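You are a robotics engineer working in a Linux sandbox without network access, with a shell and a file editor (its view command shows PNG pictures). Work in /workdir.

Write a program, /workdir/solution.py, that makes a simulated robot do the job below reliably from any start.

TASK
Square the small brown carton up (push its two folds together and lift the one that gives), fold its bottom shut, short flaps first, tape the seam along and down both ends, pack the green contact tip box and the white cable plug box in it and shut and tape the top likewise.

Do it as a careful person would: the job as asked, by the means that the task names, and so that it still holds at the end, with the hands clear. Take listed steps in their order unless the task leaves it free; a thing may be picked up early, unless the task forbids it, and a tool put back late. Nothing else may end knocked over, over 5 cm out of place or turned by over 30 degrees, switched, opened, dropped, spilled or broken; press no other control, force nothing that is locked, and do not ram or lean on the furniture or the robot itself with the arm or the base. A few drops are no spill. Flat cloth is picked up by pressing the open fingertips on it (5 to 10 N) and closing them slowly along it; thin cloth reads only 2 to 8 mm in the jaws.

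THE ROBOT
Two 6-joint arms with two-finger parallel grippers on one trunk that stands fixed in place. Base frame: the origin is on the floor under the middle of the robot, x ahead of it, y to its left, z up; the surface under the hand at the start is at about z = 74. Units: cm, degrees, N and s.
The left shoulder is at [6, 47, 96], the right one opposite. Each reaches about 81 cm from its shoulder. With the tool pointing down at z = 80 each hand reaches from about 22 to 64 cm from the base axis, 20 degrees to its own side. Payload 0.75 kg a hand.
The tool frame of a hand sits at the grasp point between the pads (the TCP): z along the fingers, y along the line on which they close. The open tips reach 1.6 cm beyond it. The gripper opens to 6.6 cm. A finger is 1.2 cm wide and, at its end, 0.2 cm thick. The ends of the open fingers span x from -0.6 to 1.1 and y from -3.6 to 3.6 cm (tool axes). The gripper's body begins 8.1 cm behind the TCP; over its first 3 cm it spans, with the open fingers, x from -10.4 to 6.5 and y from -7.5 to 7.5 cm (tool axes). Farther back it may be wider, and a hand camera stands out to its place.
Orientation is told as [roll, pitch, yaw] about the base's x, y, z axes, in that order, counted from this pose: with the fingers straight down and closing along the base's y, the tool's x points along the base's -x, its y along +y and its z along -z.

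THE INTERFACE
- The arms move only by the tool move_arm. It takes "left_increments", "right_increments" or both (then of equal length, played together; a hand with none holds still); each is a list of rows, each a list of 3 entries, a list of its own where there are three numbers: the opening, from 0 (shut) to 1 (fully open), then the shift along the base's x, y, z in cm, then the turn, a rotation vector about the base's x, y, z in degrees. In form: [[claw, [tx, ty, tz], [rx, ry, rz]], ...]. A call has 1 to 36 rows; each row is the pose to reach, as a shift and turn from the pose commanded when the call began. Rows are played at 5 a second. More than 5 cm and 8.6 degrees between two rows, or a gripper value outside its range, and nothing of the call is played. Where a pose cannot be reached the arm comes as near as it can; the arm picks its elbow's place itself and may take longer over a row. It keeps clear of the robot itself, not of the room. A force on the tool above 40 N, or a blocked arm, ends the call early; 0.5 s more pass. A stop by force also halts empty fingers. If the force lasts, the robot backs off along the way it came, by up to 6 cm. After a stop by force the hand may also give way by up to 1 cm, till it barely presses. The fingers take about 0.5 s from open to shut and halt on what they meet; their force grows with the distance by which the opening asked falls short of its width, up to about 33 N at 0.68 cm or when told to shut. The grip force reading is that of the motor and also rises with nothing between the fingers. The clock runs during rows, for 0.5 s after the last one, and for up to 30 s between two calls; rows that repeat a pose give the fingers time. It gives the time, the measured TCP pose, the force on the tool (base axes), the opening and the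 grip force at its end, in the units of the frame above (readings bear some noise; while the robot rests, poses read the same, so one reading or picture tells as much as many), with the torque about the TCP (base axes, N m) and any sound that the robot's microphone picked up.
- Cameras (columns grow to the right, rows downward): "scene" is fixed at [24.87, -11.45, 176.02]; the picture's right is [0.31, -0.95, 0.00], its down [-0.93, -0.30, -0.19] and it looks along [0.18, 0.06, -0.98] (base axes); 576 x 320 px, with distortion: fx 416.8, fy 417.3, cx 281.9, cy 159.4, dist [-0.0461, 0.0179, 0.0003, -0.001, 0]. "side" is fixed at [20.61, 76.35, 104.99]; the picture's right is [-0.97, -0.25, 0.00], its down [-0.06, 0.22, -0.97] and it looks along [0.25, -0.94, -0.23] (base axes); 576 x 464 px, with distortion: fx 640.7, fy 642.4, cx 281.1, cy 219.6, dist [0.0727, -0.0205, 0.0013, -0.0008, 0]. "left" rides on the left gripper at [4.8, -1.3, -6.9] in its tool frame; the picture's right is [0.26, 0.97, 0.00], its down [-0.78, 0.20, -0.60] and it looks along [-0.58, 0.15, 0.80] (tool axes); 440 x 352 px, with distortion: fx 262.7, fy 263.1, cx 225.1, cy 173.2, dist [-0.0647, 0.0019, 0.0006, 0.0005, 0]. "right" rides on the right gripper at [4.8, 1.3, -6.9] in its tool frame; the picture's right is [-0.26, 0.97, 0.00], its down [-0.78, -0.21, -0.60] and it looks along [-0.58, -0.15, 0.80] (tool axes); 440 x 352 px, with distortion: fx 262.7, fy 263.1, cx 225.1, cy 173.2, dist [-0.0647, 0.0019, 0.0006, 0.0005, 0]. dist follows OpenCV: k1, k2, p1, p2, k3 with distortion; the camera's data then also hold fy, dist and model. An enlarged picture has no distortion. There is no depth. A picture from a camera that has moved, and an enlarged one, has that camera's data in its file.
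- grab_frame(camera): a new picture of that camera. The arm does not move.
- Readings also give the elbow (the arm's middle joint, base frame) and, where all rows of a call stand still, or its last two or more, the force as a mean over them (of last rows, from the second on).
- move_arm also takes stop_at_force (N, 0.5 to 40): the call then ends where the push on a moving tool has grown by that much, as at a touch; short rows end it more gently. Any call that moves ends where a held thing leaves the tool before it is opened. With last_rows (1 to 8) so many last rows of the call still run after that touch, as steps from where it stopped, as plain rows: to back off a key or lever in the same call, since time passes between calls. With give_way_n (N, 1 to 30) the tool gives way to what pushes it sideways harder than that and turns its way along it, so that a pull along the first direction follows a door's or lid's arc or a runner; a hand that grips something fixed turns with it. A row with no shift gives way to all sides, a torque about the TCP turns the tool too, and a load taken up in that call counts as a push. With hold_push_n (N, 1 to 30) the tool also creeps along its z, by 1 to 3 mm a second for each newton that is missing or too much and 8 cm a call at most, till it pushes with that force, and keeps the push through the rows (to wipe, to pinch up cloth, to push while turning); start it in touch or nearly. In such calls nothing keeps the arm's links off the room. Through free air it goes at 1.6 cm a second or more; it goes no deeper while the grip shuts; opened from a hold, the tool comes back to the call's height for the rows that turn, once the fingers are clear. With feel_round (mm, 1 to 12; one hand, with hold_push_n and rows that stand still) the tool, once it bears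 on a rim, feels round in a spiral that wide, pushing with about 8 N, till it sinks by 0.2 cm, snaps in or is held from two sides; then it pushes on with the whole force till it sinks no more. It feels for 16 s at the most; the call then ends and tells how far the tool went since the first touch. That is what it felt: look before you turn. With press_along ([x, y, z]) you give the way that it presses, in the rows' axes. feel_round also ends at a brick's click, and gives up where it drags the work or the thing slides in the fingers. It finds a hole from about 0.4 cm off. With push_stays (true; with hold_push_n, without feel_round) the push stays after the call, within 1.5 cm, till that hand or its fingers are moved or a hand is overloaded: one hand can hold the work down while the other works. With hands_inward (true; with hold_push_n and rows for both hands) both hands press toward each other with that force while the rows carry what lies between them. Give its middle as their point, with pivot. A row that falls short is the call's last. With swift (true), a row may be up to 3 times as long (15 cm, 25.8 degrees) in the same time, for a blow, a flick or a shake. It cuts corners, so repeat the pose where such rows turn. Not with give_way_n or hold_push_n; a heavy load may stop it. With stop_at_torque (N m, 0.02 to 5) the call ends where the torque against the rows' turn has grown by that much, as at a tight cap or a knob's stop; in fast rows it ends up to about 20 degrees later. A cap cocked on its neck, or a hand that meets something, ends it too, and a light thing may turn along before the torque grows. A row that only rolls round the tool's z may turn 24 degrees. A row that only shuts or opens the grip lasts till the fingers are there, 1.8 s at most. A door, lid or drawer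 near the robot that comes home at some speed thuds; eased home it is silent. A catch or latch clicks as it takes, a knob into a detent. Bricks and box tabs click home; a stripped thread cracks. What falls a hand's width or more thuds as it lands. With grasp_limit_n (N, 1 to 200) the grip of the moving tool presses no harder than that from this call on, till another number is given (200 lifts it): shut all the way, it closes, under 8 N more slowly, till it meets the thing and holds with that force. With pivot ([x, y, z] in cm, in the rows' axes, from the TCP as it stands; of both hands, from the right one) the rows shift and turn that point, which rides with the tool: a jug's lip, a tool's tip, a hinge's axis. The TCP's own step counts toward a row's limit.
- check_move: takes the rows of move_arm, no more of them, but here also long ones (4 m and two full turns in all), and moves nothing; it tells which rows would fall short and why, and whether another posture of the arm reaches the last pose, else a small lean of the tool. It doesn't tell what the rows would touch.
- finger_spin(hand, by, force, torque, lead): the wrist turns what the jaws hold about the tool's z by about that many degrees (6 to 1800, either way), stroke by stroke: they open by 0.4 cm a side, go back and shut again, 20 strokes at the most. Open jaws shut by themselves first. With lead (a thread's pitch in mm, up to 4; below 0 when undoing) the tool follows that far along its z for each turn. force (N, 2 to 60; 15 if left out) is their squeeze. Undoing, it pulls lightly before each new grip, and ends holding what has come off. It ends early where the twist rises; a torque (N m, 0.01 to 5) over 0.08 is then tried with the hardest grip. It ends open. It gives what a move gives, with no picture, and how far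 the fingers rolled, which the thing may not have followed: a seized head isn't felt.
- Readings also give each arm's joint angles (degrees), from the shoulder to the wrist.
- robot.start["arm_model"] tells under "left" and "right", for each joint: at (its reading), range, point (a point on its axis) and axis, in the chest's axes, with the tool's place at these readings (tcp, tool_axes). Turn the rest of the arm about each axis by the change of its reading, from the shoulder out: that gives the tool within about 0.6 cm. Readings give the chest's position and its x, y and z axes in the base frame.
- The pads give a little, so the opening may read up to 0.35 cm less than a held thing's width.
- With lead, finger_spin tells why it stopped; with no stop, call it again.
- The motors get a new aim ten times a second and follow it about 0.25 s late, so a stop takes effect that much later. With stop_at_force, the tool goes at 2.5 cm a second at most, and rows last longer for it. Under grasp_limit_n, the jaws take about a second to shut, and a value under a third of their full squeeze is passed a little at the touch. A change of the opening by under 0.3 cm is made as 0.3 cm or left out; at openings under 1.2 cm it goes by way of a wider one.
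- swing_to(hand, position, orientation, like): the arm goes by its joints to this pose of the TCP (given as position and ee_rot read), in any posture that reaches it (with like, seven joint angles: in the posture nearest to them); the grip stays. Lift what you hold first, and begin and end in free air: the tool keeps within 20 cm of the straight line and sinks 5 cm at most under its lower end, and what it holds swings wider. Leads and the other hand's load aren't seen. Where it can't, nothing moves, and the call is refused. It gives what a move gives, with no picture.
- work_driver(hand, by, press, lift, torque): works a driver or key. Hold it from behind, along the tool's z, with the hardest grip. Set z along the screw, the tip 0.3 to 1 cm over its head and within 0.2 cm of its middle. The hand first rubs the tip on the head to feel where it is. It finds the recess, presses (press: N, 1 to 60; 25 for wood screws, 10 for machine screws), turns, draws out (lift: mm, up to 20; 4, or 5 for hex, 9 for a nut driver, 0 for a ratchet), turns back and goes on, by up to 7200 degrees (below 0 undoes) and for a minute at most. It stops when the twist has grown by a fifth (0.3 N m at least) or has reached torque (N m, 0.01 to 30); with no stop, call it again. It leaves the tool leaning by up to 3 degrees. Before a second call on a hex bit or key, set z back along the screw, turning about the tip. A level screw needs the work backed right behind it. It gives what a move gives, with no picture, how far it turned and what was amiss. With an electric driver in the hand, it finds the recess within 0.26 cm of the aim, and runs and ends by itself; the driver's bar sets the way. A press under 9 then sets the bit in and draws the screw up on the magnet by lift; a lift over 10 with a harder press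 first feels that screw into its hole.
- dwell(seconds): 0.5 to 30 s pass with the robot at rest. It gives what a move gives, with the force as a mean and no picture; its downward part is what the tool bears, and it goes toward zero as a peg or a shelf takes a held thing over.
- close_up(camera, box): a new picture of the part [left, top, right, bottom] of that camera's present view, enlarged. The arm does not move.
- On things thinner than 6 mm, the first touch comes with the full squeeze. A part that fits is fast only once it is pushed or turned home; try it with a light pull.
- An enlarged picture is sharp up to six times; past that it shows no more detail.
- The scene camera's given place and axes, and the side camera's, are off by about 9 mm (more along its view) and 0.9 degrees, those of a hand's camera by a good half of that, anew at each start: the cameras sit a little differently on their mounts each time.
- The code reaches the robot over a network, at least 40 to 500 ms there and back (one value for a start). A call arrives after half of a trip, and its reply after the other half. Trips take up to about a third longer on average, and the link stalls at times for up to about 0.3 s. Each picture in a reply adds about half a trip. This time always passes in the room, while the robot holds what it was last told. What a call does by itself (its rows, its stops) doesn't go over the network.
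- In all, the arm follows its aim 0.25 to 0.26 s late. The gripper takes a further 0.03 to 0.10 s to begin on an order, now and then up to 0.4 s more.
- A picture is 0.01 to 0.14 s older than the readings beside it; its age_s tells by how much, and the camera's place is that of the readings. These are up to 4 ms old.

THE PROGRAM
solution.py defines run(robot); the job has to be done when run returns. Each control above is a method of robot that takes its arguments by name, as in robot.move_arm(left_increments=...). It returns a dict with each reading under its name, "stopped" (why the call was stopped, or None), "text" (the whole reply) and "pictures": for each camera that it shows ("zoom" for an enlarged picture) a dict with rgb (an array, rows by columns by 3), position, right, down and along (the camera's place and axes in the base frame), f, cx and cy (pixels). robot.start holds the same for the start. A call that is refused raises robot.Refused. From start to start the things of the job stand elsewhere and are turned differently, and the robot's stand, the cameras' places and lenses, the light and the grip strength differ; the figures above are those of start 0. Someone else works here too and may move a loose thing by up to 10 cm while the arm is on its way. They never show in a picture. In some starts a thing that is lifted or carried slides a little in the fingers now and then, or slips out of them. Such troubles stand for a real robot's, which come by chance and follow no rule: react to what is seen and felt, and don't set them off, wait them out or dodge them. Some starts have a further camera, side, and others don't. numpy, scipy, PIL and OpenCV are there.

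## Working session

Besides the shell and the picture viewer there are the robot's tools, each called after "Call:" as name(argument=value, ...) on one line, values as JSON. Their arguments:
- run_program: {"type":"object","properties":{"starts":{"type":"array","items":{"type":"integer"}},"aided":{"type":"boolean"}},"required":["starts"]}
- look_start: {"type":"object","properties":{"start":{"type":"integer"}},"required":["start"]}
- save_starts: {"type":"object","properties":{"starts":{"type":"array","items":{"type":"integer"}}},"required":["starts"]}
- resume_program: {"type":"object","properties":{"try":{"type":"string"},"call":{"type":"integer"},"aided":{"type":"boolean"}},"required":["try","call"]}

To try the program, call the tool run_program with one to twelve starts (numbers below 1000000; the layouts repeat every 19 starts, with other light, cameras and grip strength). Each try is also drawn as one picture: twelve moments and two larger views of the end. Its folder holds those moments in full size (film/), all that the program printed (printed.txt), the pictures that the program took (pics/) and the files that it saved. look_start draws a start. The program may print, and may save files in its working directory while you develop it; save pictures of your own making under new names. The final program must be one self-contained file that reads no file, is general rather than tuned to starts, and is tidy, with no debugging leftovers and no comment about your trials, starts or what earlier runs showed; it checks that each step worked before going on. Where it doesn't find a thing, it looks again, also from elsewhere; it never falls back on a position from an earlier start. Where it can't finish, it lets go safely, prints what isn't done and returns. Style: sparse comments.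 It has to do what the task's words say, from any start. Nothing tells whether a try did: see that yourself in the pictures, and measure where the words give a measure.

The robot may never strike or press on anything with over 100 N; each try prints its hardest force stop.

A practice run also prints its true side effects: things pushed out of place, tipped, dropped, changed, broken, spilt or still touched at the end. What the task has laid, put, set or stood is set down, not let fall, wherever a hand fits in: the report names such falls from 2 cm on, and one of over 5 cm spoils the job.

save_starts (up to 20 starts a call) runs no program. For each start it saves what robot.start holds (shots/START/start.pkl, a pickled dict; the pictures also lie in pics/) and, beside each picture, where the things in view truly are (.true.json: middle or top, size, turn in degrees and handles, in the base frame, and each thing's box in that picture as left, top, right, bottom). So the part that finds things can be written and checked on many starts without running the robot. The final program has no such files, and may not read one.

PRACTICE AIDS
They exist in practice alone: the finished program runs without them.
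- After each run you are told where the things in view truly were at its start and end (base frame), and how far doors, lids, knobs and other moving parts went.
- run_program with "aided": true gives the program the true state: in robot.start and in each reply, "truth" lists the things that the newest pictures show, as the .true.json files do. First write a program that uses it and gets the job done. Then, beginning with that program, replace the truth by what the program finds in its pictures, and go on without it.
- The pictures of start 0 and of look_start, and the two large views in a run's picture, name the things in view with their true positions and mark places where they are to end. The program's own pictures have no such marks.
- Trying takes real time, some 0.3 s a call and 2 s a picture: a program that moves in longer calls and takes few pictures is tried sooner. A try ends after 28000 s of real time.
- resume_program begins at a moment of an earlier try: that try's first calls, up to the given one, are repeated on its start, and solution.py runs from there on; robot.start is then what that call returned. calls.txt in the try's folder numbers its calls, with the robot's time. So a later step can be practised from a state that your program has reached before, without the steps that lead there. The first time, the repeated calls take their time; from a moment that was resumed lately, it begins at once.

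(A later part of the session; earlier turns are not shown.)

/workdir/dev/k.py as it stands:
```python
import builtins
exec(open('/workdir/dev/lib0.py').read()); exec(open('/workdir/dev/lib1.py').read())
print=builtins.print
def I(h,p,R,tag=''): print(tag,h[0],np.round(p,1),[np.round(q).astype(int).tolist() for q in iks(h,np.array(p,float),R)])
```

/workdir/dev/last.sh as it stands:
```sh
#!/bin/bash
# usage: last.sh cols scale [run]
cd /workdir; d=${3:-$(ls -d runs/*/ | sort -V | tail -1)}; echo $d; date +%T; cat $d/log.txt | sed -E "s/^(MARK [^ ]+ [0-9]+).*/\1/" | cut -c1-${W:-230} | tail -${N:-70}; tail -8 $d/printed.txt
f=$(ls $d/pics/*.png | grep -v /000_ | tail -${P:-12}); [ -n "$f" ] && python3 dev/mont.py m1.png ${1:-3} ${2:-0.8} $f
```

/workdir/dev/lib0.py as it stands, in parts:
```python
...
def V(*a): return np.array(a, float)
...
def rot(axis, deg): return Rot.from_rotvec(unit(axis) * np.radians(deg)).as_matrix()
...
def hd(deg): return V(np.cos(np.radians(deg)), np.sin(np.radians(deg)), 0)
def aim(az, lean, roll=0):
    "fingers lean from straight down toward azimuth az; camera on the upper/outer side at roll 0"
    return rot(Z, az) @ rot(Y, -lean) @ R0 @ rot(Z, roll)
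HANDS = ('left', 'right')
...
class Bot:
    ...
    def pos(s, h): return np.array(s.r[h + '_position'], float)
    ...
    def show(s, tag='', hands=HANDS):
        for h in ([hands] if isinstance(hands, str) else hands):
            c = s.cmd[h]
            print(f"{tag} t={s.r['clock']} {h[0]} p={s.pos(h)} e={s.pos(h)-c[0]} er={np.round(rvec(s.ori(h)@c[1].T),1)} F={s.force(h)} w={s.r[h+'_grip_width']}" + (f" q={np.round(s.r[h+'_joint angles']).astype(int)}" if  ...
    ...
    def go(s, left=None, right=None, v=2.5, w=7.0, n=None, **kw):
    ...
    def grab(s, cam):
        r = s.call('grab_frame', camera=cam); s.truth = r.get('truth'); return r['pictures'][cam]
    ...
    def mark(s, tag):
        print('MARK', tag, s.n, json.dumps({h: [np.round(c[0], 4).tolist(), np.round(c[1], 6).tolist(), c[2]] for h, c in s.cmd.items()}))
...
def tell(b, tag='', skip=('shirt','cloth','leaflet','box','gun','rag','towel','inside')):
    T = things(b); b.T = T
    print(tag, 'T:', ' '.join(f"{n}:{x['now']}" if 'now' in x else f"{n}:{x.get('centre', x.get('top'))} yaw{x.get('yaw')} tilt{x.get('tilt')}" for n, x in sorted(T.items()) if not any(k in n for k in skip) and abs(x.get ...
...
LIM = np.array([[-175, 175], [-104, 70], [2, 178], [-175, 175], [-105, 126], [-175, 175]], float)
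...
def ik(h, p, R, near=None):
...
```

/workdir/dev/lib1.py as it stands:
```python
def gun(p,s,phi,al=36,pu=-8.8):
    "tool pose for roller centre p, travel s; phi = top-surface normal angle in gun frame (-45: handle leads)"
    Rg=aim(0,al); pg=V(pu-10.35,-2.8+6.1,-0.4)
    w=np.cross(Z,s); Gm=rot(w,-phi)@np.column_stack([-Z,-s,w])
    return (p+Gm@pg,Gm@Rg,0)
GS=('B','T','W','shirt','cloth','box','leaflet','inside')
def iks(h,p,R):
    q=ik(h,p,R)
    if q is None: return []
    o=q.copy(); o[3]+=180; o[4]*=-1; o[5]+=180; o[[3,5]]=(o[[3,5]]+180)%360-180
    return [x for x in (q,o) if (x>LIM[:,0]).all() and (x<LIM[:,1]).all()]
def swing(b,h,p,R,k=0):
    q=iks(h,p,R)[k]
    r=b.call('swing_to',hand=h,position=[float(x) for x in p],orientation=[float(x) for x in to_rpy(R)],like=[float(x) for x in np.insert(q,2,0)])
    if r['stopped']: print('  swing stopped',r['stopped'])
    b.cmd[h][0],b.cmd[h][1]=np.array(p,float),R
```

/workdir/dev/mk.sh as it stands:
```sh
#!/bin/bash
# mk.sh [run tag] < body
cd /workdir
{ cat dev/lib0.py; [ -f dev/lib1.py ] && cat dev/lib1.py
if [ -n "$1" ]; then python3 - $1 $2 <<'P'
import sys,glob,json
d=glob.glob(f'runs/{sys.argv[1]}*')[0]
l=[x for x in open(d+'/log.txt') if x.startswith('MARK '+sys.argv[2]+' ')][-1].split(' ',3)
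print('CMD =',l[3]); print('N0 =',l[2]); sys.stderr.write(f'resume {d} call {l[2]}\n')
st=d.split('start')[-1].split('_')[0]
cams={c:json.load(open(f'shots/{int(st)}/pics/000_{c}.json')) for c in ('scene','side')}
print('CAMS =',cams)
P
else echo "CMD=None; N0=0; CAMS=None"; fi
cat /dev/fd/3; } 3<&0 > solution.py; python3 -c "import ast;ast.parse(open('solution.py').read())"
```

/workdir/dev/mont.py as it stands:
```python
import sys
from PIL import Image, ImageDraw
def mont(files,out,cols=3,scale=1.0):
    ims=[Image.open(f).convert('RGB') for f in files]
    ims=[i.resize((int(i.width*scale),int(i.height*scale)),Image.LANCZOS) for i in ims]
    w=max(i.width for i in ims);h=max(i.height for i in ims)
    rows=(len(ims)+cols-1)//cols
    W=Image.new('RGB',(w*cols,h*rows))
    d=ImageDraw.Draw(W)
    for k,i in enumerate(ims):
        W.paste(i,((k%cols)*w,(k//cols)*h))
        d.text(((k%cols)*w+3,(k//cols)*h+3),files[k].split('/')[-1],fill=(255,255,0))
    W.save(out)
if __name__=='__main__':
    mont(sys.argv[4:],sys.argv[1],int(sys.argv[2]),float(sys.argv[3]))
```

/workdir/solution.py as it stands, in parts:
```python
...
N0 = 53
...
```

```bash
cd /workdir; dev/mk.sh 013 90 <<'E'
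def run(robot):
    b=Bot(robot)
    a=hd(-87); u=hd(3); C=V(47.4,-6.5,74); FL=C-12*a
    b.go(right=(b.pos('right')-Z*3.0,),v=0.5); b.show('press')
    b.go(left=[(b.pos('left')+V(-1,4,2),),(V(42,20,92),)]); b.show('out')
    b.grab('side'); tell(b)
    swing(b,'left',V(36,16,90),aim(-45,70))
    b.go(left=(V(35.5,9,83),aim(-45,70),0)); b.show('out')
    b.grab('side'); tell(b)
    b.mark('ready')
    Hn=FL-5*u; Hn[2]=83
    def tip(t,r=6.5):
        t=np.radians(t); return Hn+r*(-u*np.cos(t)+a*np.sin(t))
    for t,az in ((30,-35),(60,-20),(90,-5)):
        b.go(left=(tip(t-8),aim(az,80),0),v=1.0); b.show(t,'left')
        b.grab('side'); tell(b)
    b.mark('f90')
    b.go(left=(tip(0)-a*3,aim(-30,80),0),v=1.0); b.grab('side'); tell(b,'rel')
    for t,az in ((30,-35),(60,-20),(90,-5),(120,0)):
        b.go(left=(tip(t-8,5),aim(az,85),0),v=1.0); b.show(t,'left')
    b.grab('side'); tell(b)
    b.grab('scene')
    b.go(left=(tip(60)-u*5,aim(-30,80),0),v=1.0); b.grab('side'); tell(b,'rel')
    b.mark('rel')
    b.go(right=(b.pos('right')+V(0,-1,6),),v=0.5); b.grab('side'); tell(b,'rel2')
E
```

```text
resume runs/013_start0 call 53
```

Call:
resume_program(try="013_start0", call=53, aided=true)

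```text
start 0: the program ran to its end; ended at 84 s after 24 calls; force stops 0; side effects: sp carton right is still touched; sp carton left bottom is still touched; picture: runs/016_start0/film.png
truly, at the start (base frame, cm): small brown carton middle [46.1, -7.1, 74.2], turned -90.0 degrees; green contact tip box middle [40.8, 17.8, 75.7], turned 77.0 degrees; small brown carton inside top [41.7, -7.1, 82.8], turned -90.0 degrees; white cable plug box middle [56.5, 21.0, 76.2], turned -20.0 degrees; small brown carton left bottom flap middle [37.1, -3.7, 74.9], turned to 0.0 degrees (shut 90.0, open 0.0); small brown carton left wall middle [46.1, -3.6, 74.9], turned to 2.0 degrees (shut 90.0, open 0.0); small brown carton front bottom flap middle [36.8, -7.2, 74.2], turned to 0.0 degrees (shut 90.0, open 0.0); small brown carton back bottom flap middle [36.9, -24.2, 75.2], turned to 0.0 degrees (shut 90.0, open 0.0); small brown carton left top flap middle [55.1, -3.5, 74.9], turned to 0.0 degrees (shut 90.0, open 0.0); folded orange t-shirt middle [51.0, 46.6, 76.9], turned -89.0 degrees; folded orange t-shirt middle [51.6, 45.8, 74.9], turned -91.0 degrees; small brown carton back wall middle [46.3, -24.1, 75.2], turned to 178.0 degrees (shut 90.0, open 0.0); small brown carton front top flap middle [55.5, -7.1, 74.2], turned to 0.0 degrees (shut 90.0, open 0.0)
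truly, at the end (base frame, cm): small brown carton middle [49.7, -5.8, 74.2], turned -97.0 degrees; green contact tip box middle [40.8, 17.8, 75.7], turned 77.0 degrees; white cable plug box middle [56.5, 21.0, 76.2], turned -20.0 degrees; small brown carton left bottom flap middle [43.0, 3.8, 82.7], turned to 44.0 degrees (shut 90.0, open 0.0); small brown carton right wall middle [48.2, -18.3, 82.9], turned to 87.2 degrees (shut 90.0, open 0.0); small brown carton front bottom flap middle [40.4, -4.7, 74.2], turned to 0.4 degrees (shut 90.0, open 0.0); small brown carton back wall middle [49.6, -6.6, 91.6], turned to 92.8 degrees (shut 90.0, open 0.0); small brown carton right top flap middle [57.1, -19.4, 82.9], turned to -0.1 degrees (shut 90.0, open 0.0); small brown carton right bottom flap middle [39.2, -17.2, 82.9], turned to -0.1 degrees (shut 90.0, open 0.0); small brown carton back bottom flap middle [40.3, -5.5, 91.6], turned to -1.1 degrees (shut 90.0, open 0.0); small brown carton left wall middle [51.1, 5.9, 82.9], turned to 87.2 degrees (shut 90.0, open 0.0); small brown carton back top flap middle [58.9, -7.7, 91.6], turned to 0.0 degrees (shut 90.0, open 0.0); small brown carton left top flap middle [60.0, 4.8, 82.9], turned to 0.0 degrees (shut 90.0, open 0.0); small brown carton front top flap middle [59.0, -6.9, 74.2], turned to 0.2 degrees (shut 90.0, open 0.0); carton leaflet middle [75.2, -23.2, 87.3], turned -93.0 degrees; red tape gun middle [46.1, -54.4, 76.9], turned 8.0 degrees
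truly, parts that move: small brown carton left bottom flap turns from 90 (shut) to 0 (open) degrees: 0 at the start, 0 to 72.3 on the way, 44 at the end; small brown carton left wall turns from 90 (shut) to 0 (open) degrees: 2 at the start, 2 to 94.9 on the way, 87.2 at the end; small brown carton front bottom flap turns from 90 (shut) to 0 (open) degrees: 0 at the start, 0 to 0.4 on the way, 0.4 at the end; small brown carton back bottom flap turns from 90 (shut) to 0 (open) degrees: 0 at the start, -4.5 to 0 on the way, -1.1 at the end; small brown carton left top flap turns from 90 (shut) to 0 (open) degrees: 0 at the start, 0 to 0 on the way, 0 at the end; small brown carton back wall turns from 90 (shut) to 0 (open) degrees: 178 at the start, 85.1 to 178 on the way, 92.8 at the end; small brown carton front top flap turns from 90 (shut) to 0 (open) degrees: 0 at the start, 0 to 0.2 on the way, 0.2 at the end; small brown carton right wall turns from 90 (shut) to 0 (open) degrees: 91.5 at the start, 87.2 to 94.9 on the way, 87.2 at the end
```

```bash
cd /workdir; dev/last.sh 4 0.65
```

```text
runs/016_start0/
23:01:03
press t=58.8 l p=[47.69  6.76 75.38] e=[ 0.73 -0.01  0.88] er=[-0.7 -0.7  0.9] F=[-0.4  1.8  0. ] w=2.03
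press t=58.8 r p=[ 48.24 -17.31  91.25] e=[0.22 0.35 2.2 ] er=[ 1.7 -1.7  0.2] F=[-1.3 -0.7 12.4] w=3.65
out t=61.3 l p=[43.23 19.64 92.64] e=[ 1.23 -0.36  0.64] er=[-0.9 -0.3  1. ] F=[ 4.9 -2.1 -1.2] w=2.03
out t=61.3 r p=[ 48.23 -17.24  91.22] e=[0.21 0.42 2.17] er=[ 1.9 -1.7  0.1] F=[-1.5 -1.9 12.6] w=3.68
 T: c:[47.5, -6.5, 74.2] yaw-87.0 tilt0 leftW:94.8 rightW:94.8
out t=65.6 l p=[35.33  9.52 82.63] e=[-0.17  0.52 -0.37] er=[ 1.   0.6 -0.1] F=[-2.2  3.5  3.5] w=0.0
out t=65.6 r p=[ 48.23 -17.21  91.21] e=[0.21 0.45 2.16] er=[ 2.  -1.7  0. ] F=[-0.8 -1.  13.2] w=3.68
 T: c:[47.5, -6.5, 74.2] yaw-87.0 tilt0 leftW:94.9 rightW:94.9
MARK ready 59
30 t=67.7 l p=[36.2   3.6  82.22] e=[ 0.31  1.13 -0.78] er=[1.2 1.  1. ] F=[-3.8 11.   4.4] w=0.0
 T: c:[47.6, -6.6, 74.2] yaw-87.0 tilt0 leftB:23.8 leftW:94.6 rightW:94.6
60 t=69.2 l p=[38.15  0.75 82.33] e=[ 0.1   0.85 -0.67] er=[0.8 0.7 0.7] F=[-6.1 12.   8. ] w=0.0
 T: backB:-3.0 c:[47.7, -6.7, 74.2] yaw-87.0 tilt0 leftB:60.6 leftW:93.9 rightW:93.9
90 t=70.7 l p=[40.92 -0.62 82.21] e=[-0.29  0.63 -0.79] er=[1.  0.9 0.4] F=[-10.6  15.3   7.2] w=0.0
 T: backB:-3.7 c:[49.0, -7.0, 74.2] yaw-91.0 tilt0 leftB:72.3 leftW:93.2 rightW:93.2
MARK f90 65
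rel T: backB:-4.3 c:[49.0, -6.9, 74.2] yaw-91.0 tilt0 leftB:72.0 leftW:93.4 rightW:93.4
30 t=75.5 l p=[36.93  3.41 82.31] e=[-0.32  0.3  -0.69] er=[ 1.   0.6 -0.1] F=[-2.9  2.1  3.6] w=0.0
60 t=76.8 l p=[38.82  1.65 82.29] e=[-0.09  0.52 -0.71] er=[1.  0.4 0.1] F=[-1.1  5.4  2.8] w=0.0
90 t=78.0 l p=[41.18  0.65 82.23] e=[-0.16  0.41 -0.77] er=[ 0.9  0.7 -0.2] F=[-5.1  9.5  5.1] w=0.0
120 t=79.2 l p=[43.33  0.83 82.28] e=[-0.56  0.14 -0.72] er=[ 0.8  0.5 -0.3] F=[-8.6 10.6  5.5] w=0.0
 T: backB:-4.4 c:[50.1, -7.1, 74.2] yaw-97.0 tilt0 leftB:71.3 leftW:93.5 rightW:93.5
  >> ["left hand out of reach, approached as far as the arm can: row 8 (row 8: the arm would meet the robot's body; short by 0.7 cm and 2.0 degrees)", 'the left forearm leant on something, up to 7 N']
rel T: backB:-4.5 c:[50.1, -7.1, 74.2] yaw-97.0 tilt0 leftB:71.0 leftW:93.5 rightW:93.6
MARK rel 75
  stopped: stopped in row 7 (right hand): the held thing left the tool; the commanded pose is now the measured one
rel2 T: backB:-1.1 c:[49.7, -5.8, 74.2] yaw-97.0 tilt0 leftB:44.0 leftW:87.2 rightW:87.2
```

View /workdir/m1.png

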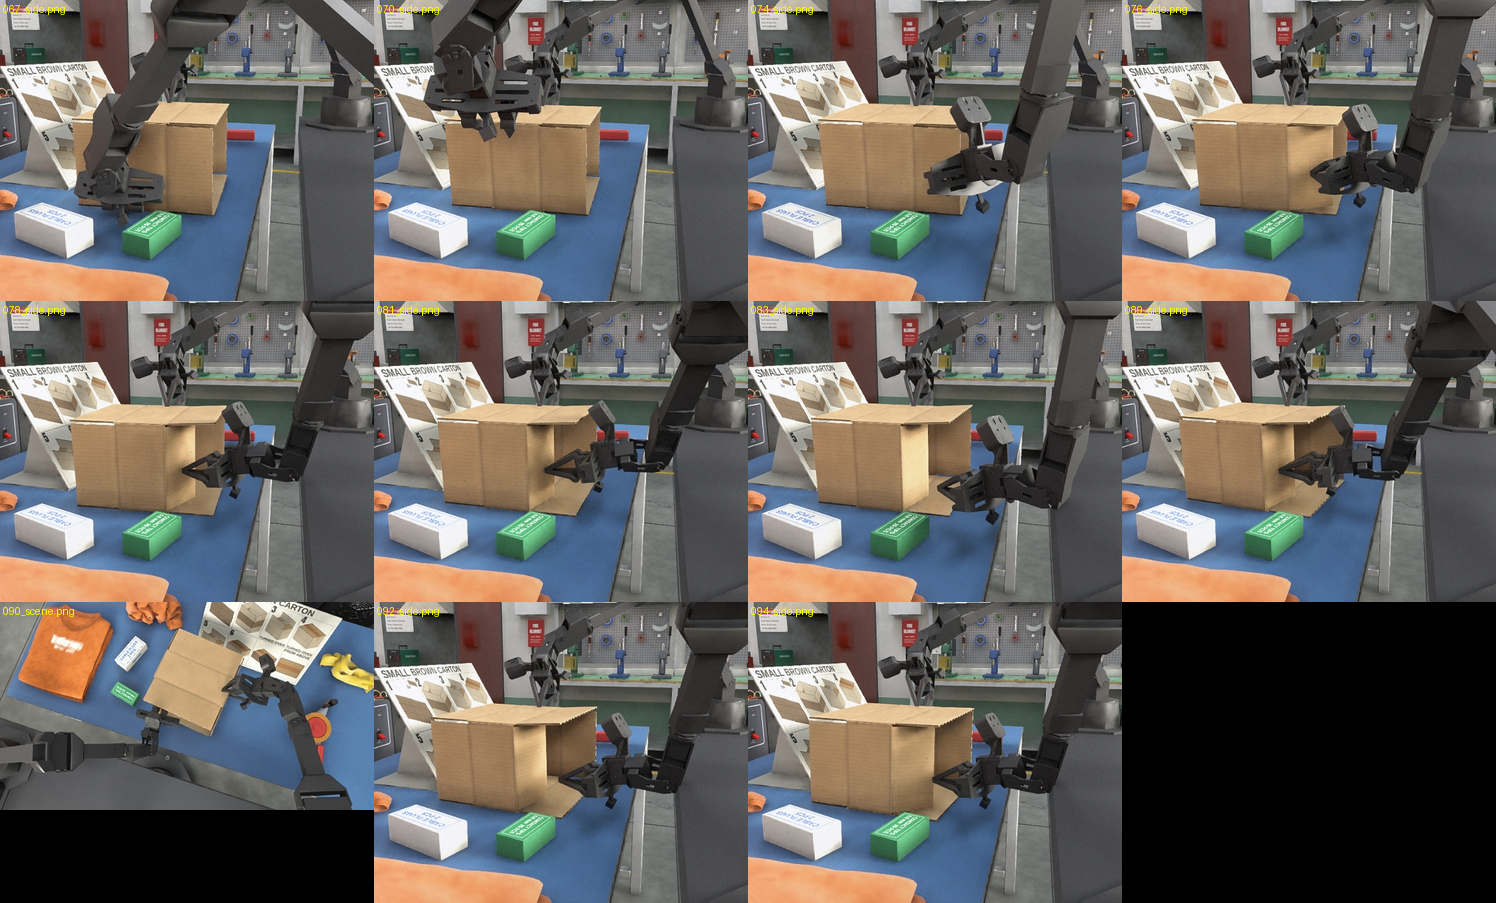

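```bash
cd /workdir; dev/mk.sh 016 ready <<'E'
def run(robot):
    b=Bot(robot)
    a=hd(-87); u=hd(3); C=V(47.4,-6.5,74); FL=C-12*a; H=C+12*a
    b.go(left=[(V(33,20,92),),(V(33,35,100),)])
    p0=b.cmd['right'][0]
    def arc(t): t=np.radians(t); return 17*(a*np.cos(t)+Z*np.sin(t))
    for t in (110,125,140,150):
        b.go(right=(p0+arc(t)-arc(93)+Z*1.0,),v=0.8); b.show(t,'right')
        b.grab('side'); tell(b)
    b.mark('over')
    for t in (130,110,90):
        b.go(right=(p0+arc(t)-arc(93)+Z*4.0+a*1,),v=0.8); b.show(t,'right')
        b.grab('side'); tell(b)
    b.go(right=(b.pos('right')+V(0,-8,4),),v=0.5); b.grab('side'); tell(b,'rel2')
E
sed -i 's/^N0 = .*/&/' solution.py
```

```text
resume runs/016_start0 call 59
```

Call:
resume_program(try="016_start0", call=59, aided=true)

```text
start 0: the program ran to its end; ended at 89 s after 17 calls; force stops 0; side effects: none; picture: runs/017_start0/film.png
truly, at the start (base frame, cm): small brown carton middle [46.1, -7.1, 74.2], turned -90.0 degrees; green contact tip box middle [40.8, 17.8, 75.7], turned 77.0 degrees; small brown carton inside top [41.7, -7.1, 82.8], turned -90.0 degrees; white cable plug box middle [56.5, 21.0, 76.2], turned -20.0 degrees; small brown carton left bottom flap middle [37.1, -3.7, 74.9], turned to 0.0 degrees (shut 90.0, open 0.0); small brown carton left wall middle [46.1, -3.6, 74.9], turned to 2.0 degrees (shut 90.0, open 0.0); small brown carton front bottom flap middle [36.8, -7.2, 74.2], turned to 0.0 degrees (shut 90.0, open 0.0); small brown carton back bottom flap middle [36.9, -24.2, 75.2], turned to 0.0 degrees (shut 90.0, open 0.0); small brown carton left top flap middle [55.1, -3.5, 74.9], turned to 0.0 degrees (shut 90.0, open 0.0); folded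 orange t-shirt middle [51.0, 46.6, 76.9], turned -89.0 degrees; folded orange t-shirt middle [51.6, 45.8, 74.9], turned -91.0 degrees; small brown carton back wall middle [46.3, -24.1, 75.2], turned to 178.0 degrees (shut 90.0, open 0.0); small brown carton front top flap middle [55.5, -7.1, 74.2], turned to 0.0 degrees (shut 90.0, open 0.0)
truly, at the end (base frame, cm): small brown carton middle [47.7, -4.9, 74.2], turned -88.0 degrees; green contact tip box middle [40.7, 18.8, 75.7], turned 79.0 degrees; white cable plug box middle [56.5, 21.0, 76.2], turned -20.0 degrees; small brown carton right wall middle [48.1, -17.2, 82.9], turned to 88.8 degrees (shut 90.0, open 0.0); small brown carton right top flap middle [57.1, -16.9, 82.8], turned to -0.1 degrees (shut 90.0, open 0.0); small brown carton right bottom flap middle [39.1, -17.6, 82.8], turned to -0.1 degrees (shut 90.0, open 0.0); small brown carton back wall middle [47.7, -5.2, 91.5], turned to 91.2 degrees (shut 90.0, open 0.0); small brown carton back top flap middle [57.0, -4.9, 91.5], turned to 0.0 degrees (shut 90.0, open 0.0); small brown carton back bottom flap middle [38.3, -5.6, 91.5], turned to 0.0 degrees (shut 90.0, open 0.0); carton leaflet middle [75.2, -23.2, 87.3], turned -93.0 degrees; folded orange t-shirt middle [51.0, 46.6, 76.9], turned -89.0 degrees; small brown carton front top flap middle [57.0, -4.6, 74.2], turned to 0.2 degrees (shut 90.0, open 0.0); folded orange t-shirt middle [51.6, 45.8, 74.9], turned -91.0 degrees; small brown carton front bottom flap middle [38.3, -5.2, 74.2], turned to 0.1 degrees (shut 90.0, open 0.0); red tape gun middle [46.1, -54.4, 76.9], turned 8.0 degrees; small brown carton left bottom flap middle [38.2, 6.8, 82.9], turned to 0.4 degrees (shut 90.0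, open 0.0)
truly, parts that move: small brown carton left bottom flap turns from 90 (shut) to 0 (open) degrees: 0 at the start, 0 to 0.4 on the way, 0.4 at the end; small brown carton left wall turns from 90 (shut) to 0 (open) degrees: 2 at the start, 2 to 135 on the way, 89.1 at the end; small brown carton front bottom flap turns from 90 (shut) to 0 (open) degrees: 0 at the start, 0 to 0.1 on the way, 0.1 at the end; small brown carton back bottom flap turns from 90 (shut) to 0 (open) degrees: 0 at the start, 0 to 0 on the way, 0 at the end; small brown carton left top flap turns from 90 (shut) to 0 (open) degrees: 0 at the start, 0 to 0 on the way, 0 at the end; small brown carton back wall turns from 90 (shut) to 0 (open) degrees: 178 at the start, 45 to 178 on the way, 91.2 at the end; small brown carton front top flap turns from 90 (shut) to 0 (open) degrees: 0 at the start, 0 to 0.2 on the way, 0.2 at the end; small brown carton right wall turns from 90 (shut) to 0 (open) degrees: 91.5 at the start, 88.8 to 135 on the way, 88.8 at the end
```

```bash
cd /workdir; dev/last.sh 4 0.55
```

```text
runs/017_start0/
23:04:14
  stopped: stopped in row 7 (right hand): the held thing left the tool; the commanded pose is now the measured one
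110 t=71.3 r p=[ 47.88 -13.44  90.43] e=[0. 0. 0.] er=[0. 0. 0.] F=[1.  0.3 1.7] w=3.54
 T: c:[47.5, -6.5, 74.2] yaw-87.0 tilt0 leftW:109.9 rightW:109.9
125 t=73.6 r p=[47.53 -9.13 87.69] e=[-0.03 -0.32  0.69] er=[ 0.3 -0.6  0.1] F=[-5.  -3.   2.4] w=3.51
 T: c:[47.5, -6.1, 74.2] yaw-87.0 tilt0 leftW:128.7 rightW:128.7
140 t=75.5 r p=[48.04 -5.85 86.48] e=[ 0.65 -0.31  2.48] er=[ 1.8 -1.5 -0.8] F=[-7.1 -8.4 15.8] w=3.42
 T: c:[48.1, -3.8, 74.2] yaw-87.0 tilt0 leftW:135.0 rightW:135.0
150 t=77.0 r p=[48.73 -4.   86.48] e=[ 1.43 -0.15  4.91] er=[ 3.4 -3.  -1.5] F=[ -8.8 -14.6  25.3] w=3.36
 T: c:[48.8, -1.9, 74.2] yaw-86.0 tilt0 leftW:135.0 rightW:135.0
MARK over 68
130 t=80.1 r p=[47.56 -8.6  87.55] e=[ 0.01  0.03 -1.55] er=[-0.8  0.9  0.1] F=[ 7.9  3.2 -2.5] w=3.6
 T: c:[47.7, -4.9, 74.2] yaw-88.0 tilt0 leftW:129.0 rightW:129.0
110 t=82.4 r p=[ 47.89 -13.7   90.7 ] e=[ 0.08  0.04 -1.35] er=[-0.5  1.  -0.2] F=[ 7.4  4.  -2.1] w=3.62
 T: c:[47.7, -4.9, 74.2] yaw-88.0 tilt0 leftW:106.8 rightW:106.8
90 t=84.7 r p=[ 48.28 -19.37  91.94] e=[ 0.16  0.18 -1.13] er=[-0.4  1.1 -0.1] F=[ 6.6  3.2 -1.8] w=3.62
 T: c:[47.7, -4.9, 74.2] yaw-88.0 tilt0 leftW:89.1 rightW:89.1
rel2 T: c:[47.7, -4.9, 74.2] yaw-88.0 tilt0 rightW:88.8
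```

View /workdir/m1.png

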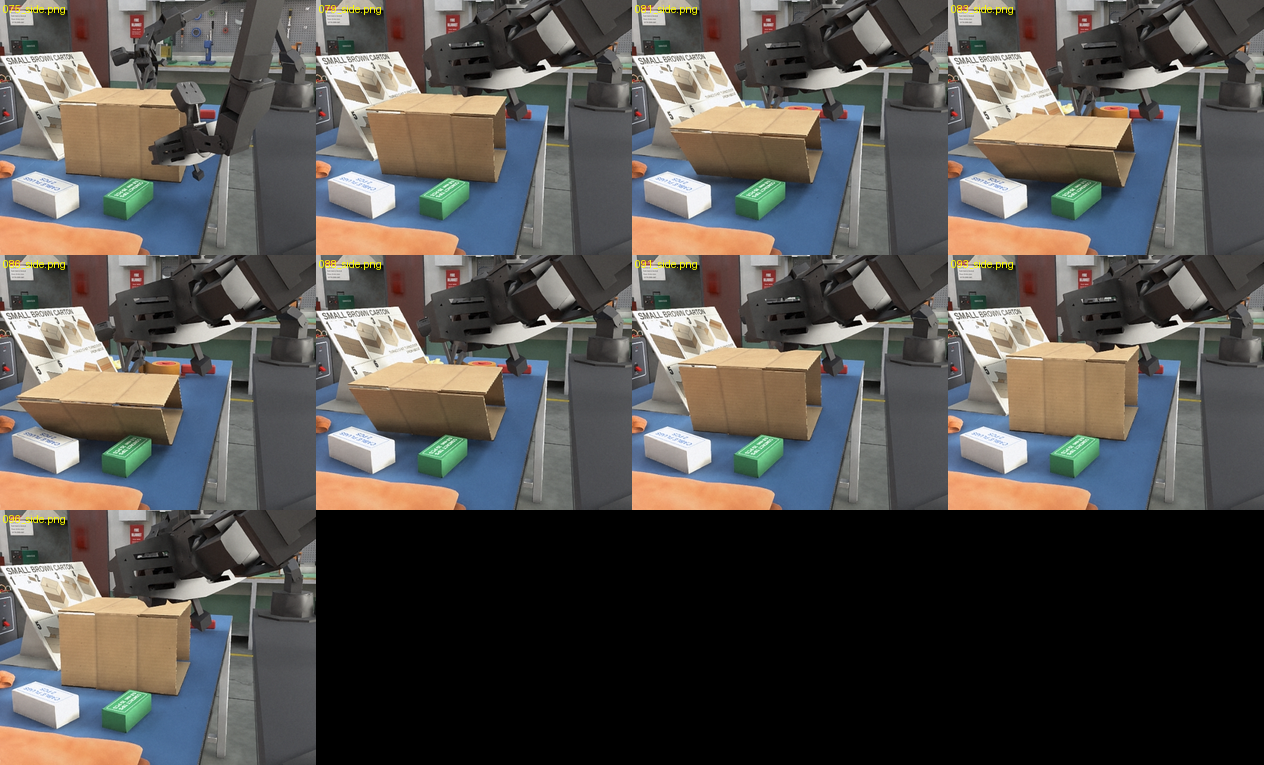

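```bash
cd /workdir
cat >> dev/lib1.py <<'E'
def dense(ps,v=2.0,w=5.0):
    o=[ps[0][:2]]
    for A,B in zip(ps,ps[1:]):
        d=Rot.from_matrix(B[1]@A[1].T).as_rotvec(); m=max(1,int(np.ceil(max(np.linalg.norm(B[0]-A[0])/v,np.degrees(np.linalg.norm(d))/w))))
        o+=[(A[0]+(B[0]-A[0])*i/m,Rot.from_rotvec(d*i/m).as_matrix()@A[1]) for i in range(1,m+1)]
    return o
def branches(h,ps):
    ps=dense(ps); out=[]
    for k,q in enumerate(iks(h,*ps[0])):
        Q=[q]
        for p,R in ps[1:]:
            q=ik(h,p,R,q)
            if q is None: break
            Q.append(q)
        else:
            Q=np.array(Q); m=min((Q-LIM[:,0]).min(),(LIM[:,1]-Q).min())
            out.append((round(m),round(np.abs(Q[:,4]).min()),k,Q))
    return sorted(out,key=lambda t:-t[0])
def clamp(c,a,ang,half=12.2,ka=30,off=V(0,0,0),g=1):
    az=np.degrees(np.arctan2(a[1],a[0])); M=rot(-a,ang); o={}
    for h,s in (('left',-1),('right',1)):
        R=M@aim(az+(180 if s>0 else 0),90-ka); o[h]=(c+M@off+s*a*half-1.6*R[:,2],R,g)
    return o
E
cat >> dev/k.py <<'E'
def B(h,ps,tag=''):
    r=branches(h,ps)
    if not r: print(tag,h[0],'none')
    for m,s,k,Q in r: print(tag,h[0],'margin',m,'minq5',s,'k',k,np.round(Q[0]).astype(int),np.round(Q[-1]).astype(int))
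E
python3 - <<'E'
exec(open('/workdir/dev/k.py').read())
for c in (V(47.7,-5,84),V(44,0,84),V(42,-5,88)):
  for ka in (15,30,40):
    for h in HANDS: B(h,[clamp(c,hd(-88),t,ka=ka)[h] for t in np.arange(-45,46,15)],(c,ka))
E
grep -c . runs/017*/calls.txt; tail -2 runs/017*/calls.txt | cut -c1-200
```

```text
(array([47.7, -5. , 84. ]), 15) l margin 17 minq5 59 k 0 [ 28  44 103 -60 -60 -18] [ 23  53  83 -87 -73  91]
(array([47.7, -5. , 84. ]), 15) l margin -96 minq5 59 k 1 [ 28  44 103 120  60 162] [ 23  53  83  93  73 271]
(array([47.7, -5. , 84. ]), 15) r margin 18 minq5 69 k 0 [ 13  43 107 -77 -70 -16] [ 11  52  85 -98 -83  89]
(array([47.7, -5. , 84. ]), 15) r margin -94 minq5 69 k 1 [ 13  43 107 103  70 164] [ 11  52  85  82  83 269]
(array([47.7, -5. , 84. ]), 30) l margin 16 minq5 40 k 0 [ 33  37 110 -48 -43 -23] [  23   54   70 -106  -76  107]
(array([47.7, -5. , 84. ]), 30) l margin -112 minq5 40 k 1 [ 33  37 110 132  43 157] [ 23  54  70  74  76 287]
(array([47.7, -5. , 84. ]), 30) r margin 17 minq5 52 k 0 [ 17  34 116 -67 -54 -19] [  13   53   73 -113  -87  101]
(array([47.7, -5. , 84. ]), 30) r margin -106 minq5 52 k 1 [ 17  34 116 113  54 161] [ 13  53  73  67  87 281]
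(array([47.7, -5. , 84. ]), 40) l margin 12 minq5 27 k 0 [ 37  33 111 -37 -31 -29] [  24   58   58 -116  -82  117]
(array([47.7, -5. , 84. ]), 40) l margin -122 minq5 27 k 1 [ 37  33 111 143  31 151] [ 24  58  58  64  82 297]
(array([47.7, -5. , 84. ]), 40) r margin 14 minq5 39 k 0 [ 21  29 120 -59 -42 -22] [  15   55   64 -122  -91  109]
(array([47.7, -5. , 84. ]), 40) r margin -114 minq5 39 k 1 [ 21  29 120 121  42 158] [ 15  55  64  58  91 289]
(array([44.,  0., 84.]), 15) l margin 24 minq5 64 k 0 [ 23  39 117 -60 -66 -25] [ 19  46  99 -88 -76  82]
(array([44.,  0., 84.]), 15) l margin -87 minq5 64 k 1 [ 23  39 117 120  66 155] [ 19  46  99  92  76 262]
(array([44.,  0., 84.]), 15) r margin 21 minq5 66 k 0 [ 21  41 112 -67 -67 -21] [ 18  49  92 -93 -78  86]
(array([44.,  0., 84.]), 15) r margin -91 minq5 66 k 1 [ 21  41 112 113  67 159] [ 18  49  92  87  78 266]
(array([44.,  0., 84.]), 30) l margin 24 minq5 45 k 0 [ 29  31 123 -47 -50 -29] [  20   46   88 -106  -76   97]
(array([44.,  0., 84.]), 30) l margin -102 minq5 45 k 1 [ 29  31 123 133  50 151] [ 20  46  88  74  76 277]
(array([44.,  0., 84.]), 30) r margin 21 minq5 47 k 0 [ 27  32 120 -56 -51 -25] [  19   49   81 -109  -80  100]
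(array([44.,  0., 84.]), 30) r margin -105 minq5 47 k 1 [ 27  32 120 124  51 155] [ 19  49  81  71  80 280]
(array([44.,  0., 84.]), 40) l margin 22 minq5 32 k 0 [ 34  26 125 -34 -38 -35] [  21   48   79 -116  -80  106]
(array([44.,  0., 84.]), 40) l margin -111 minq5 32 k 1 [ 34  26 125 146  38 145] [ 21  48  79  64  80 286]
(array([44.,  0., 84.]), 40) r margin 19 minq5 34 k 0 [ 32  28 122 -45 -39 -29] [  21   51   72 -119  -85  108]
(array([44.,  0., 84.]), 40) r margin -113 minq5 34 k 1 [ 32  28 122 135  39 151] [ 21  51  72  61  85 288]
(array([42., -5., 88.]), 15) l margin 30 minq5 58 k 0 [ 32  33 117 -54 -60 -22] [ 26  40 100 -84 -71  86]
(array([42., -5., 88.]), 15) l margin -91 minq5 58 k 1 [ 32  33 117 126  60 158] [ 26  40 100  96  71 266]
(array([42., -5., 88.]), 15) r margin 23 minq5 69 k 0 [ 15  31 122 -74 -70 -19] [ 12  39 103 -97 -82  85]
(array([42., -5., 88.]), 15) r margin -90 minq5 69 k 1 [ 15  31 122 106  70 161] [ 12  39 103  83  82 265]
(array([42., -5., 88.]), 30) l margin 29 minq5 38 k 0 [ 38  25 121 -41 -41 -26] [  26   41   88 -103  -73  103]
(array([42., -5., 88.]), 30) l margin -108 minq5 38 k 1 [ 38  25 121 139  41 154] [ 26  41  88  77  73 283]
(array([42., -5., 88.]), 30) r margin 21 minq5 50 k 0 [ 20  22 129 -64 -53 -21] [  14   39   92 -112  -84   97]
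(array([42., -5., 88.]), 30) r margin -102 minq5 50 k 1 [ 20  22 129 116  53 159] [ 14  39  92  68  84 277]
(array([42., -5., 88.]), 40) l margin 27 minq5 23 k 0 [ 43  21 122 -28 -28 -34] [  27   43   79 -114  -77  113]
(array([42., -5., 88.]), 40) l margin -118 minq5 23 k 1 [ 43  21 122 152  28 146] [ 27  43  79  66  77 293]
(array([42., -5., 88.]), 40) r margin 18 minq5 37 k 0 [ 25  16 132 -55 -40 -23] [  16   41   84 -121  -87  105]
(array([42., -5., 88.]), 40) r margin -110 minq5 37 k 1 [ 25  16 132 125  40 157] [ 16  41  84  59  87 285]
76
75 88.8 s move_arm
76 88.9 s grab_frame
```

```bash
cd /workdir; cat > /tmp/pre.py <<'E'
E
sed -i 's/        if cmd: s.cmd = /        if cmd and not NOCMD: s.cmd = /; s/^HANDS = .*/&\nNOCMD=False/' dev/lib0.py
dev/mk.sh 017 over <<'E'
NOCMD=True; N0=76
def run(robot):
    b=Bot(robot)
    a=hd(-88); c=V(47.7,-5,82.85)
    b.go(right=(b.pos('right')+V(-2,-6,5),))
    off=rot(-a,45)@V(0,0,2)
    P=clamp(c+Z*5,a,-45,17,off=off)
    for h in HANDS: swing(b,h,*P[h][:2])
    b.go(**clamp(c,a,-45,15,off=off)); b.show('pre'); b.grab('side'); tell(b)
    b.go(**clamp(c,a,-45,10.7,off=off),v=0.7); b.show('clamp'); b.grab('side'); tell(b)
    c2=V(44,-3,93)
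    b.go(**clamp(c2,a,-45,10.7,off=off),v=1.5); b.show('lift'); b.grab('side'); tell(b)
    W=[clamp(c2,a,t,10.7,off=off) for t in range(-40,46,5)]
    b.go(left=[w['left'] for w in W],right=[w['right'] for w in W]); b.show('rot'); b.grab('side'); tell(b)
    c3=V(44,-3,86.6)
    b.go(**clamp(c3,a,45,10.7,off=off),v=0.7); b.show('down'); b.grab('side'); tell(b)
    b.go(**clamp(c3+Z,a,45,17,off=off),v=0.7); b.show('rel'); b.grab('side'); tell(b)
    b.grab('scene'); tell(b)
    b.mark('up')
E
```

```text
resume runs/017_start0 call 68
```

Call:
resume_program(try="017_start0", call=76, aided=true)

```text
start 0: the program ran to its end; ended at 111 s after 16 calls; force stops 0; side effects: none; picture: runs/018_start0/film.png
truly, at the start (base frame, cm): small brown carton middle [46.1, -7.1, 74.2], turned -90.0 degrees; green contact tip box middle [40.8, 17.8, 75.7], turned 77.0 degrees; small brown carton inside top [41.7, -7.1, 82.8], turned -90.0 degrees; white cable plug box middle [56.5, 21.0, 76.2], turned -20.0 degrees; small brown carton left bottom flap middle [37.1, -3.7, 74.9], turned to 0.0 degrees (shut 90.0, open 0.0); small brown carton left wall middle [46.1, -3.6, 74.9], turned to 2.0 degrees (shut 90.0, open 0.0); small brown carton front bottom flap middle [36.8, -7.2, 74.2], turned to 0.0 degrees (shut 90.0, open 0.0); small brown carton back bottom flap middle [36.9, -24.2, 75.2], turned to 0.0 degrees (shut 90.0, open 0.0); small brown carton left top flap middle [55.1, -3.5, 74.9], turned to 0.0 degrees (shut 90.0, open 0.0); folded orange t-shirt middle [51.0, 46.6, 76.9], turned -89.0 degrees; folded orange t-shirt middle [51.6, 45.8, 74.9], turned -91.0 degrees; small brown carton back wall middle [46.3, -24.1, 75.2],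 turned to 178.0 degrees (shut 90.0, open 0.0); small brown carton front top flap middle [55.5, -7.1, 74.2], turned to 0.0 degrees (shut 90.0, open 0.0)
truly, at the end (base frame, cm): small brown carton middle [46.1, 10.4, 74.2], turned -87.0 degrees; green contact tip box middle [38.9, 27.1, 75.7], turned 96.0 degrees; small brown carton inside top [41.6, 10.2, 82.8], turned -87.0 degrees; white cable plug box middle [56.4, 25.9, 76.2], turned 4.0 degrees; small brown carton left wall middle [45.8, 16.0, 80.0], turned to 40.2 degrees (shut 90.0, open 0.0); small brown carton left top flap middle [54.7, 16.5, 79.9], turned to 1.0 degrees (shut 90.0, open 0.0); small brown carton left bottom flap middle [36.8, 15.5, 80.0], turned to 0.6 degrees (shut 90.0, open 0.0); small brown carton right wall middle [47.2, -8.2, 79.7], turned to 40.2 degrees (shut 90.0, open 0.0); small brown carton front top flap middle [55.5, 11.0, 74.2], turned to 0.4 degrees (shut 90.0, open 0.0); small brown carton front bottom flap middle [36.7, 9.9, 74.2], turned to 0.6 degrees (shut 90.0, open 0.0); small brown carton right top flap middle [56.2, -7.6, 79.7], turned to -0.1 degrees (shut 90.0, open 0.0); small brown carton right bottom flap middle [38.2, -8.6, 79.8], turned to 1.2 degrees (shut 90.0, open 0.0); small brown carton back wall middle [46.9, -2.5, 85.5], turned to 139.8 degrees (shut 90.0, open 0.0); small brown carton back top flap middle [56.2, -2.0, 85.5], turned to 0.0 degrees (shut 90.0, open 0.0); small brown carton back bottom flap middle [37.5, -3.1, 85.5], turned to 0.1 degrees (shut 90.0, open 0.0); carton leaflet middle [75.2, -23.2, 87.3], turned -93.0 degrees
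truly, parts that move: small brown carton left bottom flap turns from 90 (shut) to 0 (open) degrees: 0 at the start, 0 to 0.6 on the way, 0.6 at the end; small brown carton left wall turns from 90 (shut) to 0 (open) degrees: 2 at the start, 2 to 135 on the way, 40.2 at the end; small brown carton front bottom flap turns from 90 (shut) to 0 (open) degrees: 0 at the start, 0 to 0.7 on the way, 0.6 at the end; small brown carton back bottom flap turns from 90 (shut) to 0 (open) degrees: 0 at the start, 0 to 0.1 on the way, 0.1 at the end; small brown carton left top flap turns from 90 (shut) to 0 (open) degrees: 0 at the start, 0 to 1.1 on the way, 1 at the end; small brown carton back wall turns from 90 (shut) to 0 (open) degrees: 178 at the start, 45 to 178 on the way, 139.8 at the end; small brown carton front top flap turns from 90 (shut) to 0 (open) degrees: 0 at the start, 0 to 0.4 on the way, 0.4 at the end; small brown carton right wall turns from 90 (shut) to 0 (open) degrees: 94.9 at the start, 31.4 to 135 on the way, 40.2 at the end
```

```bash
cd /workdir; P=7 dev/last.sh 4 0.6
```

```text
runs/018_start0/
23:07:16
pre t=96.8 l p=[46.29 11.78 84.69] e=[-0.27  0.42 -0.73] er=[0.8 0.8 0.2] F=[-3.5  1.8  2.5] w=6.58
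pre t=96.8 r p=[ 47.33 -21.71  84.82] e=[-0.38 -0.31 -0.6 ] er=[-0.7  0.8 -0. ] F=[-3.8 -1.7  1.6] w=6.61
 T: c:[47.7, -4.9, 74.2] yaw-88.0 tilt0 leftW:88.8 rightW:88.8
clamp t=98.9 l p=[46.88  8.23 84.42] e=[ 0.17  1.17 -1.  ] er=[1.1 0.7 0.7] F=[-4.6 10.3  2.2] w=6.58
clamp t=98.9 r p=[ 47.64 -18.21  84.69] e=[ 0.08 -1.11 -0.73] er=[-0.8  0.7 -0.9] F=[-3.8 -9.6  3.3] w=6.61
 T: c:[47.7, -4.5, 74.2] yaw-87.0 tilt0 leftW:86.6 rightW:86.6
lift t=101.2 l p=[43.31  9.25 93.71] e=[ 0.3   0.19 -1.86] er=[1.1 1.3 0.1] F=[ 5.6 -2.  -1.5] w=6.58
lift t=101.2 r p=[ 43.94 -15.44  93.74] e=[ 0.08 -0.34 -1.83] er=[-1.   1.7 -0.2] F=[ 5.9 -0.4 -3.4] w=6.61
 T: c:[48.8, 0.9, 76.5] yaw-81.0 tilt11 leftW:68.3 rightW:68.3
rot t=105.6 l p=[46.13  9.18 93.62] e=[-0.01  0.01  0.05] er=[-0.2 -0.6  0.1] F=[-4.3  1.3  5.5] w=6.55
rot t=105.6 r p=[ 47.4  -15.25  94.47] e=[ 0.41 -0.26  0.9 ] er=[ 1.3 -1.4 -0.9] F=[-4.  -4.4 11.9] w=6.5
 T: c:[46.7, 1.5, 74.2] yaw-85.0 tilt0 frontB:0.7 leftW:74.6 rightB:1.4 rightW:74.6
down t=108.3 l p=[45.93  9.18 86.75] e=[-0.21  0.01 -0.42] er=[ 0.4  0.4 -0.6] F=[ 0.5 -0.1  1.3] w=6.58
down t=108.3 r p=[ 47.12 -15.22  87.09] e=[ 0.13 -0.23 -0.08] er=[-0.1  0.1 -0.3] F=[ 1.  -0.9  2. ] w=6.58
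 T: c:[46.0, 10.5, 74.3] yaw-86.0 tilt1 frontB:0.7 leftT:1.1 leftW:31.4 rightB:1.3 rightW:31.4
rel t=111.0 l p=[45.64 15.42 85.97] e=[-0.28 -0.04 -2.2 ] er=[ 1.1  2.3 -0.1] F=[ 7.  -2.3 -3.6] w=6.58
rel t=111.0 r p=[ 46.86 -21.22  85.92] e=[-0.35  0.06 -2.25] er=[-0.8  2.5 -0.3] F=[ 6.9  2.  -4. ] w=6.61
 T: c:[46.1, 10.4, 74.2] yaw-87.0 tilt0 leftT:1.0 leftW:40.1 rightB:1.2 rightW:40.1
 T: c:[46.1, 10.4, 74.2] yaw-87.0 tilt0 leftT:1.0 leftW:40.1 rightB:1.2 rightW:40.1
MARK up 92
```

View /workdir/m1.png

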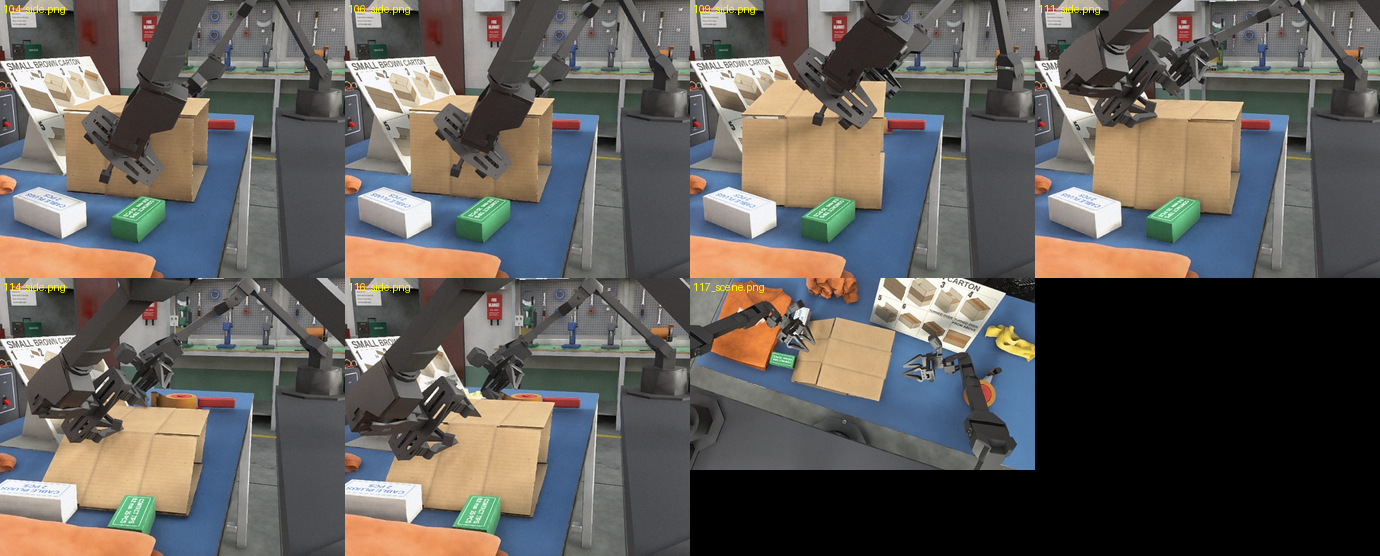

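```bash
cd /workdir
cat >> dev/lib1.py <<'E'
def pinch(c,a,ang,d=11.3,lean=72,g=0,half=11.9,dz=0):
    az=np.degrees(np.arctan2(a[1],a[0]))+90; M=rot(-a,ang)
    return {h:(c+M@(-hd(az)*d+Z*dz)+s*a*half,M@aim(az,lean),g) for h,s in (('left',-1),('right',1))}
def both(W): return {h:[w[h] for w in W] for h in HANDS}
E
python3 - <<'E'
exec(open('/workdir/dev/k.py').read())
a=hd(-88)
for lean in (60,72,85):
  W=[pinch(V(47.7,-5,82.85),a,0,16,lean),pinch(V(47.7,-5,82.85),a,0,lean=lean)]+[pinch(V(47.7-6*t/90,-5+5*t/90,82.85+9*min(1,t/30)),a,t,lean=lean) for t in range(10,91,10)]+[pinch(V(41.7,0,87.6),a,90,lean=lean)]
  for h in HANDS: B(h,both(W)[h],lean)
E
```

```text
60 l none
60 r none
72 l margin 4 minq5 58 k 1 [ 81  43 102 -85  72 144] [ 40  42  42  13 110  45]
72 l margin -19 minq5 58 k 0 [ 81  43 102  95 -72 -36] [  40   42   42  193 -110 -135]
72 r none
85 l margin 19 minq5 62 k 1 [ 83  50 100 -92  83 150] [43 32 57  4 95 46]
85 l margin -9 minq5 62 k 0 [ 83  50 100  88 -83 -30] [  43   32   57  184  -95 -134]
85 r margin 4 minq5 51 k 1 [  78   42  128 -103   83  171] [43 34 54  3 96 41]
85 r margin -8 minq5 51 k 0 [ 78  42 128  77 -83  -9] [  43   34   54  183  -96 -139]
```

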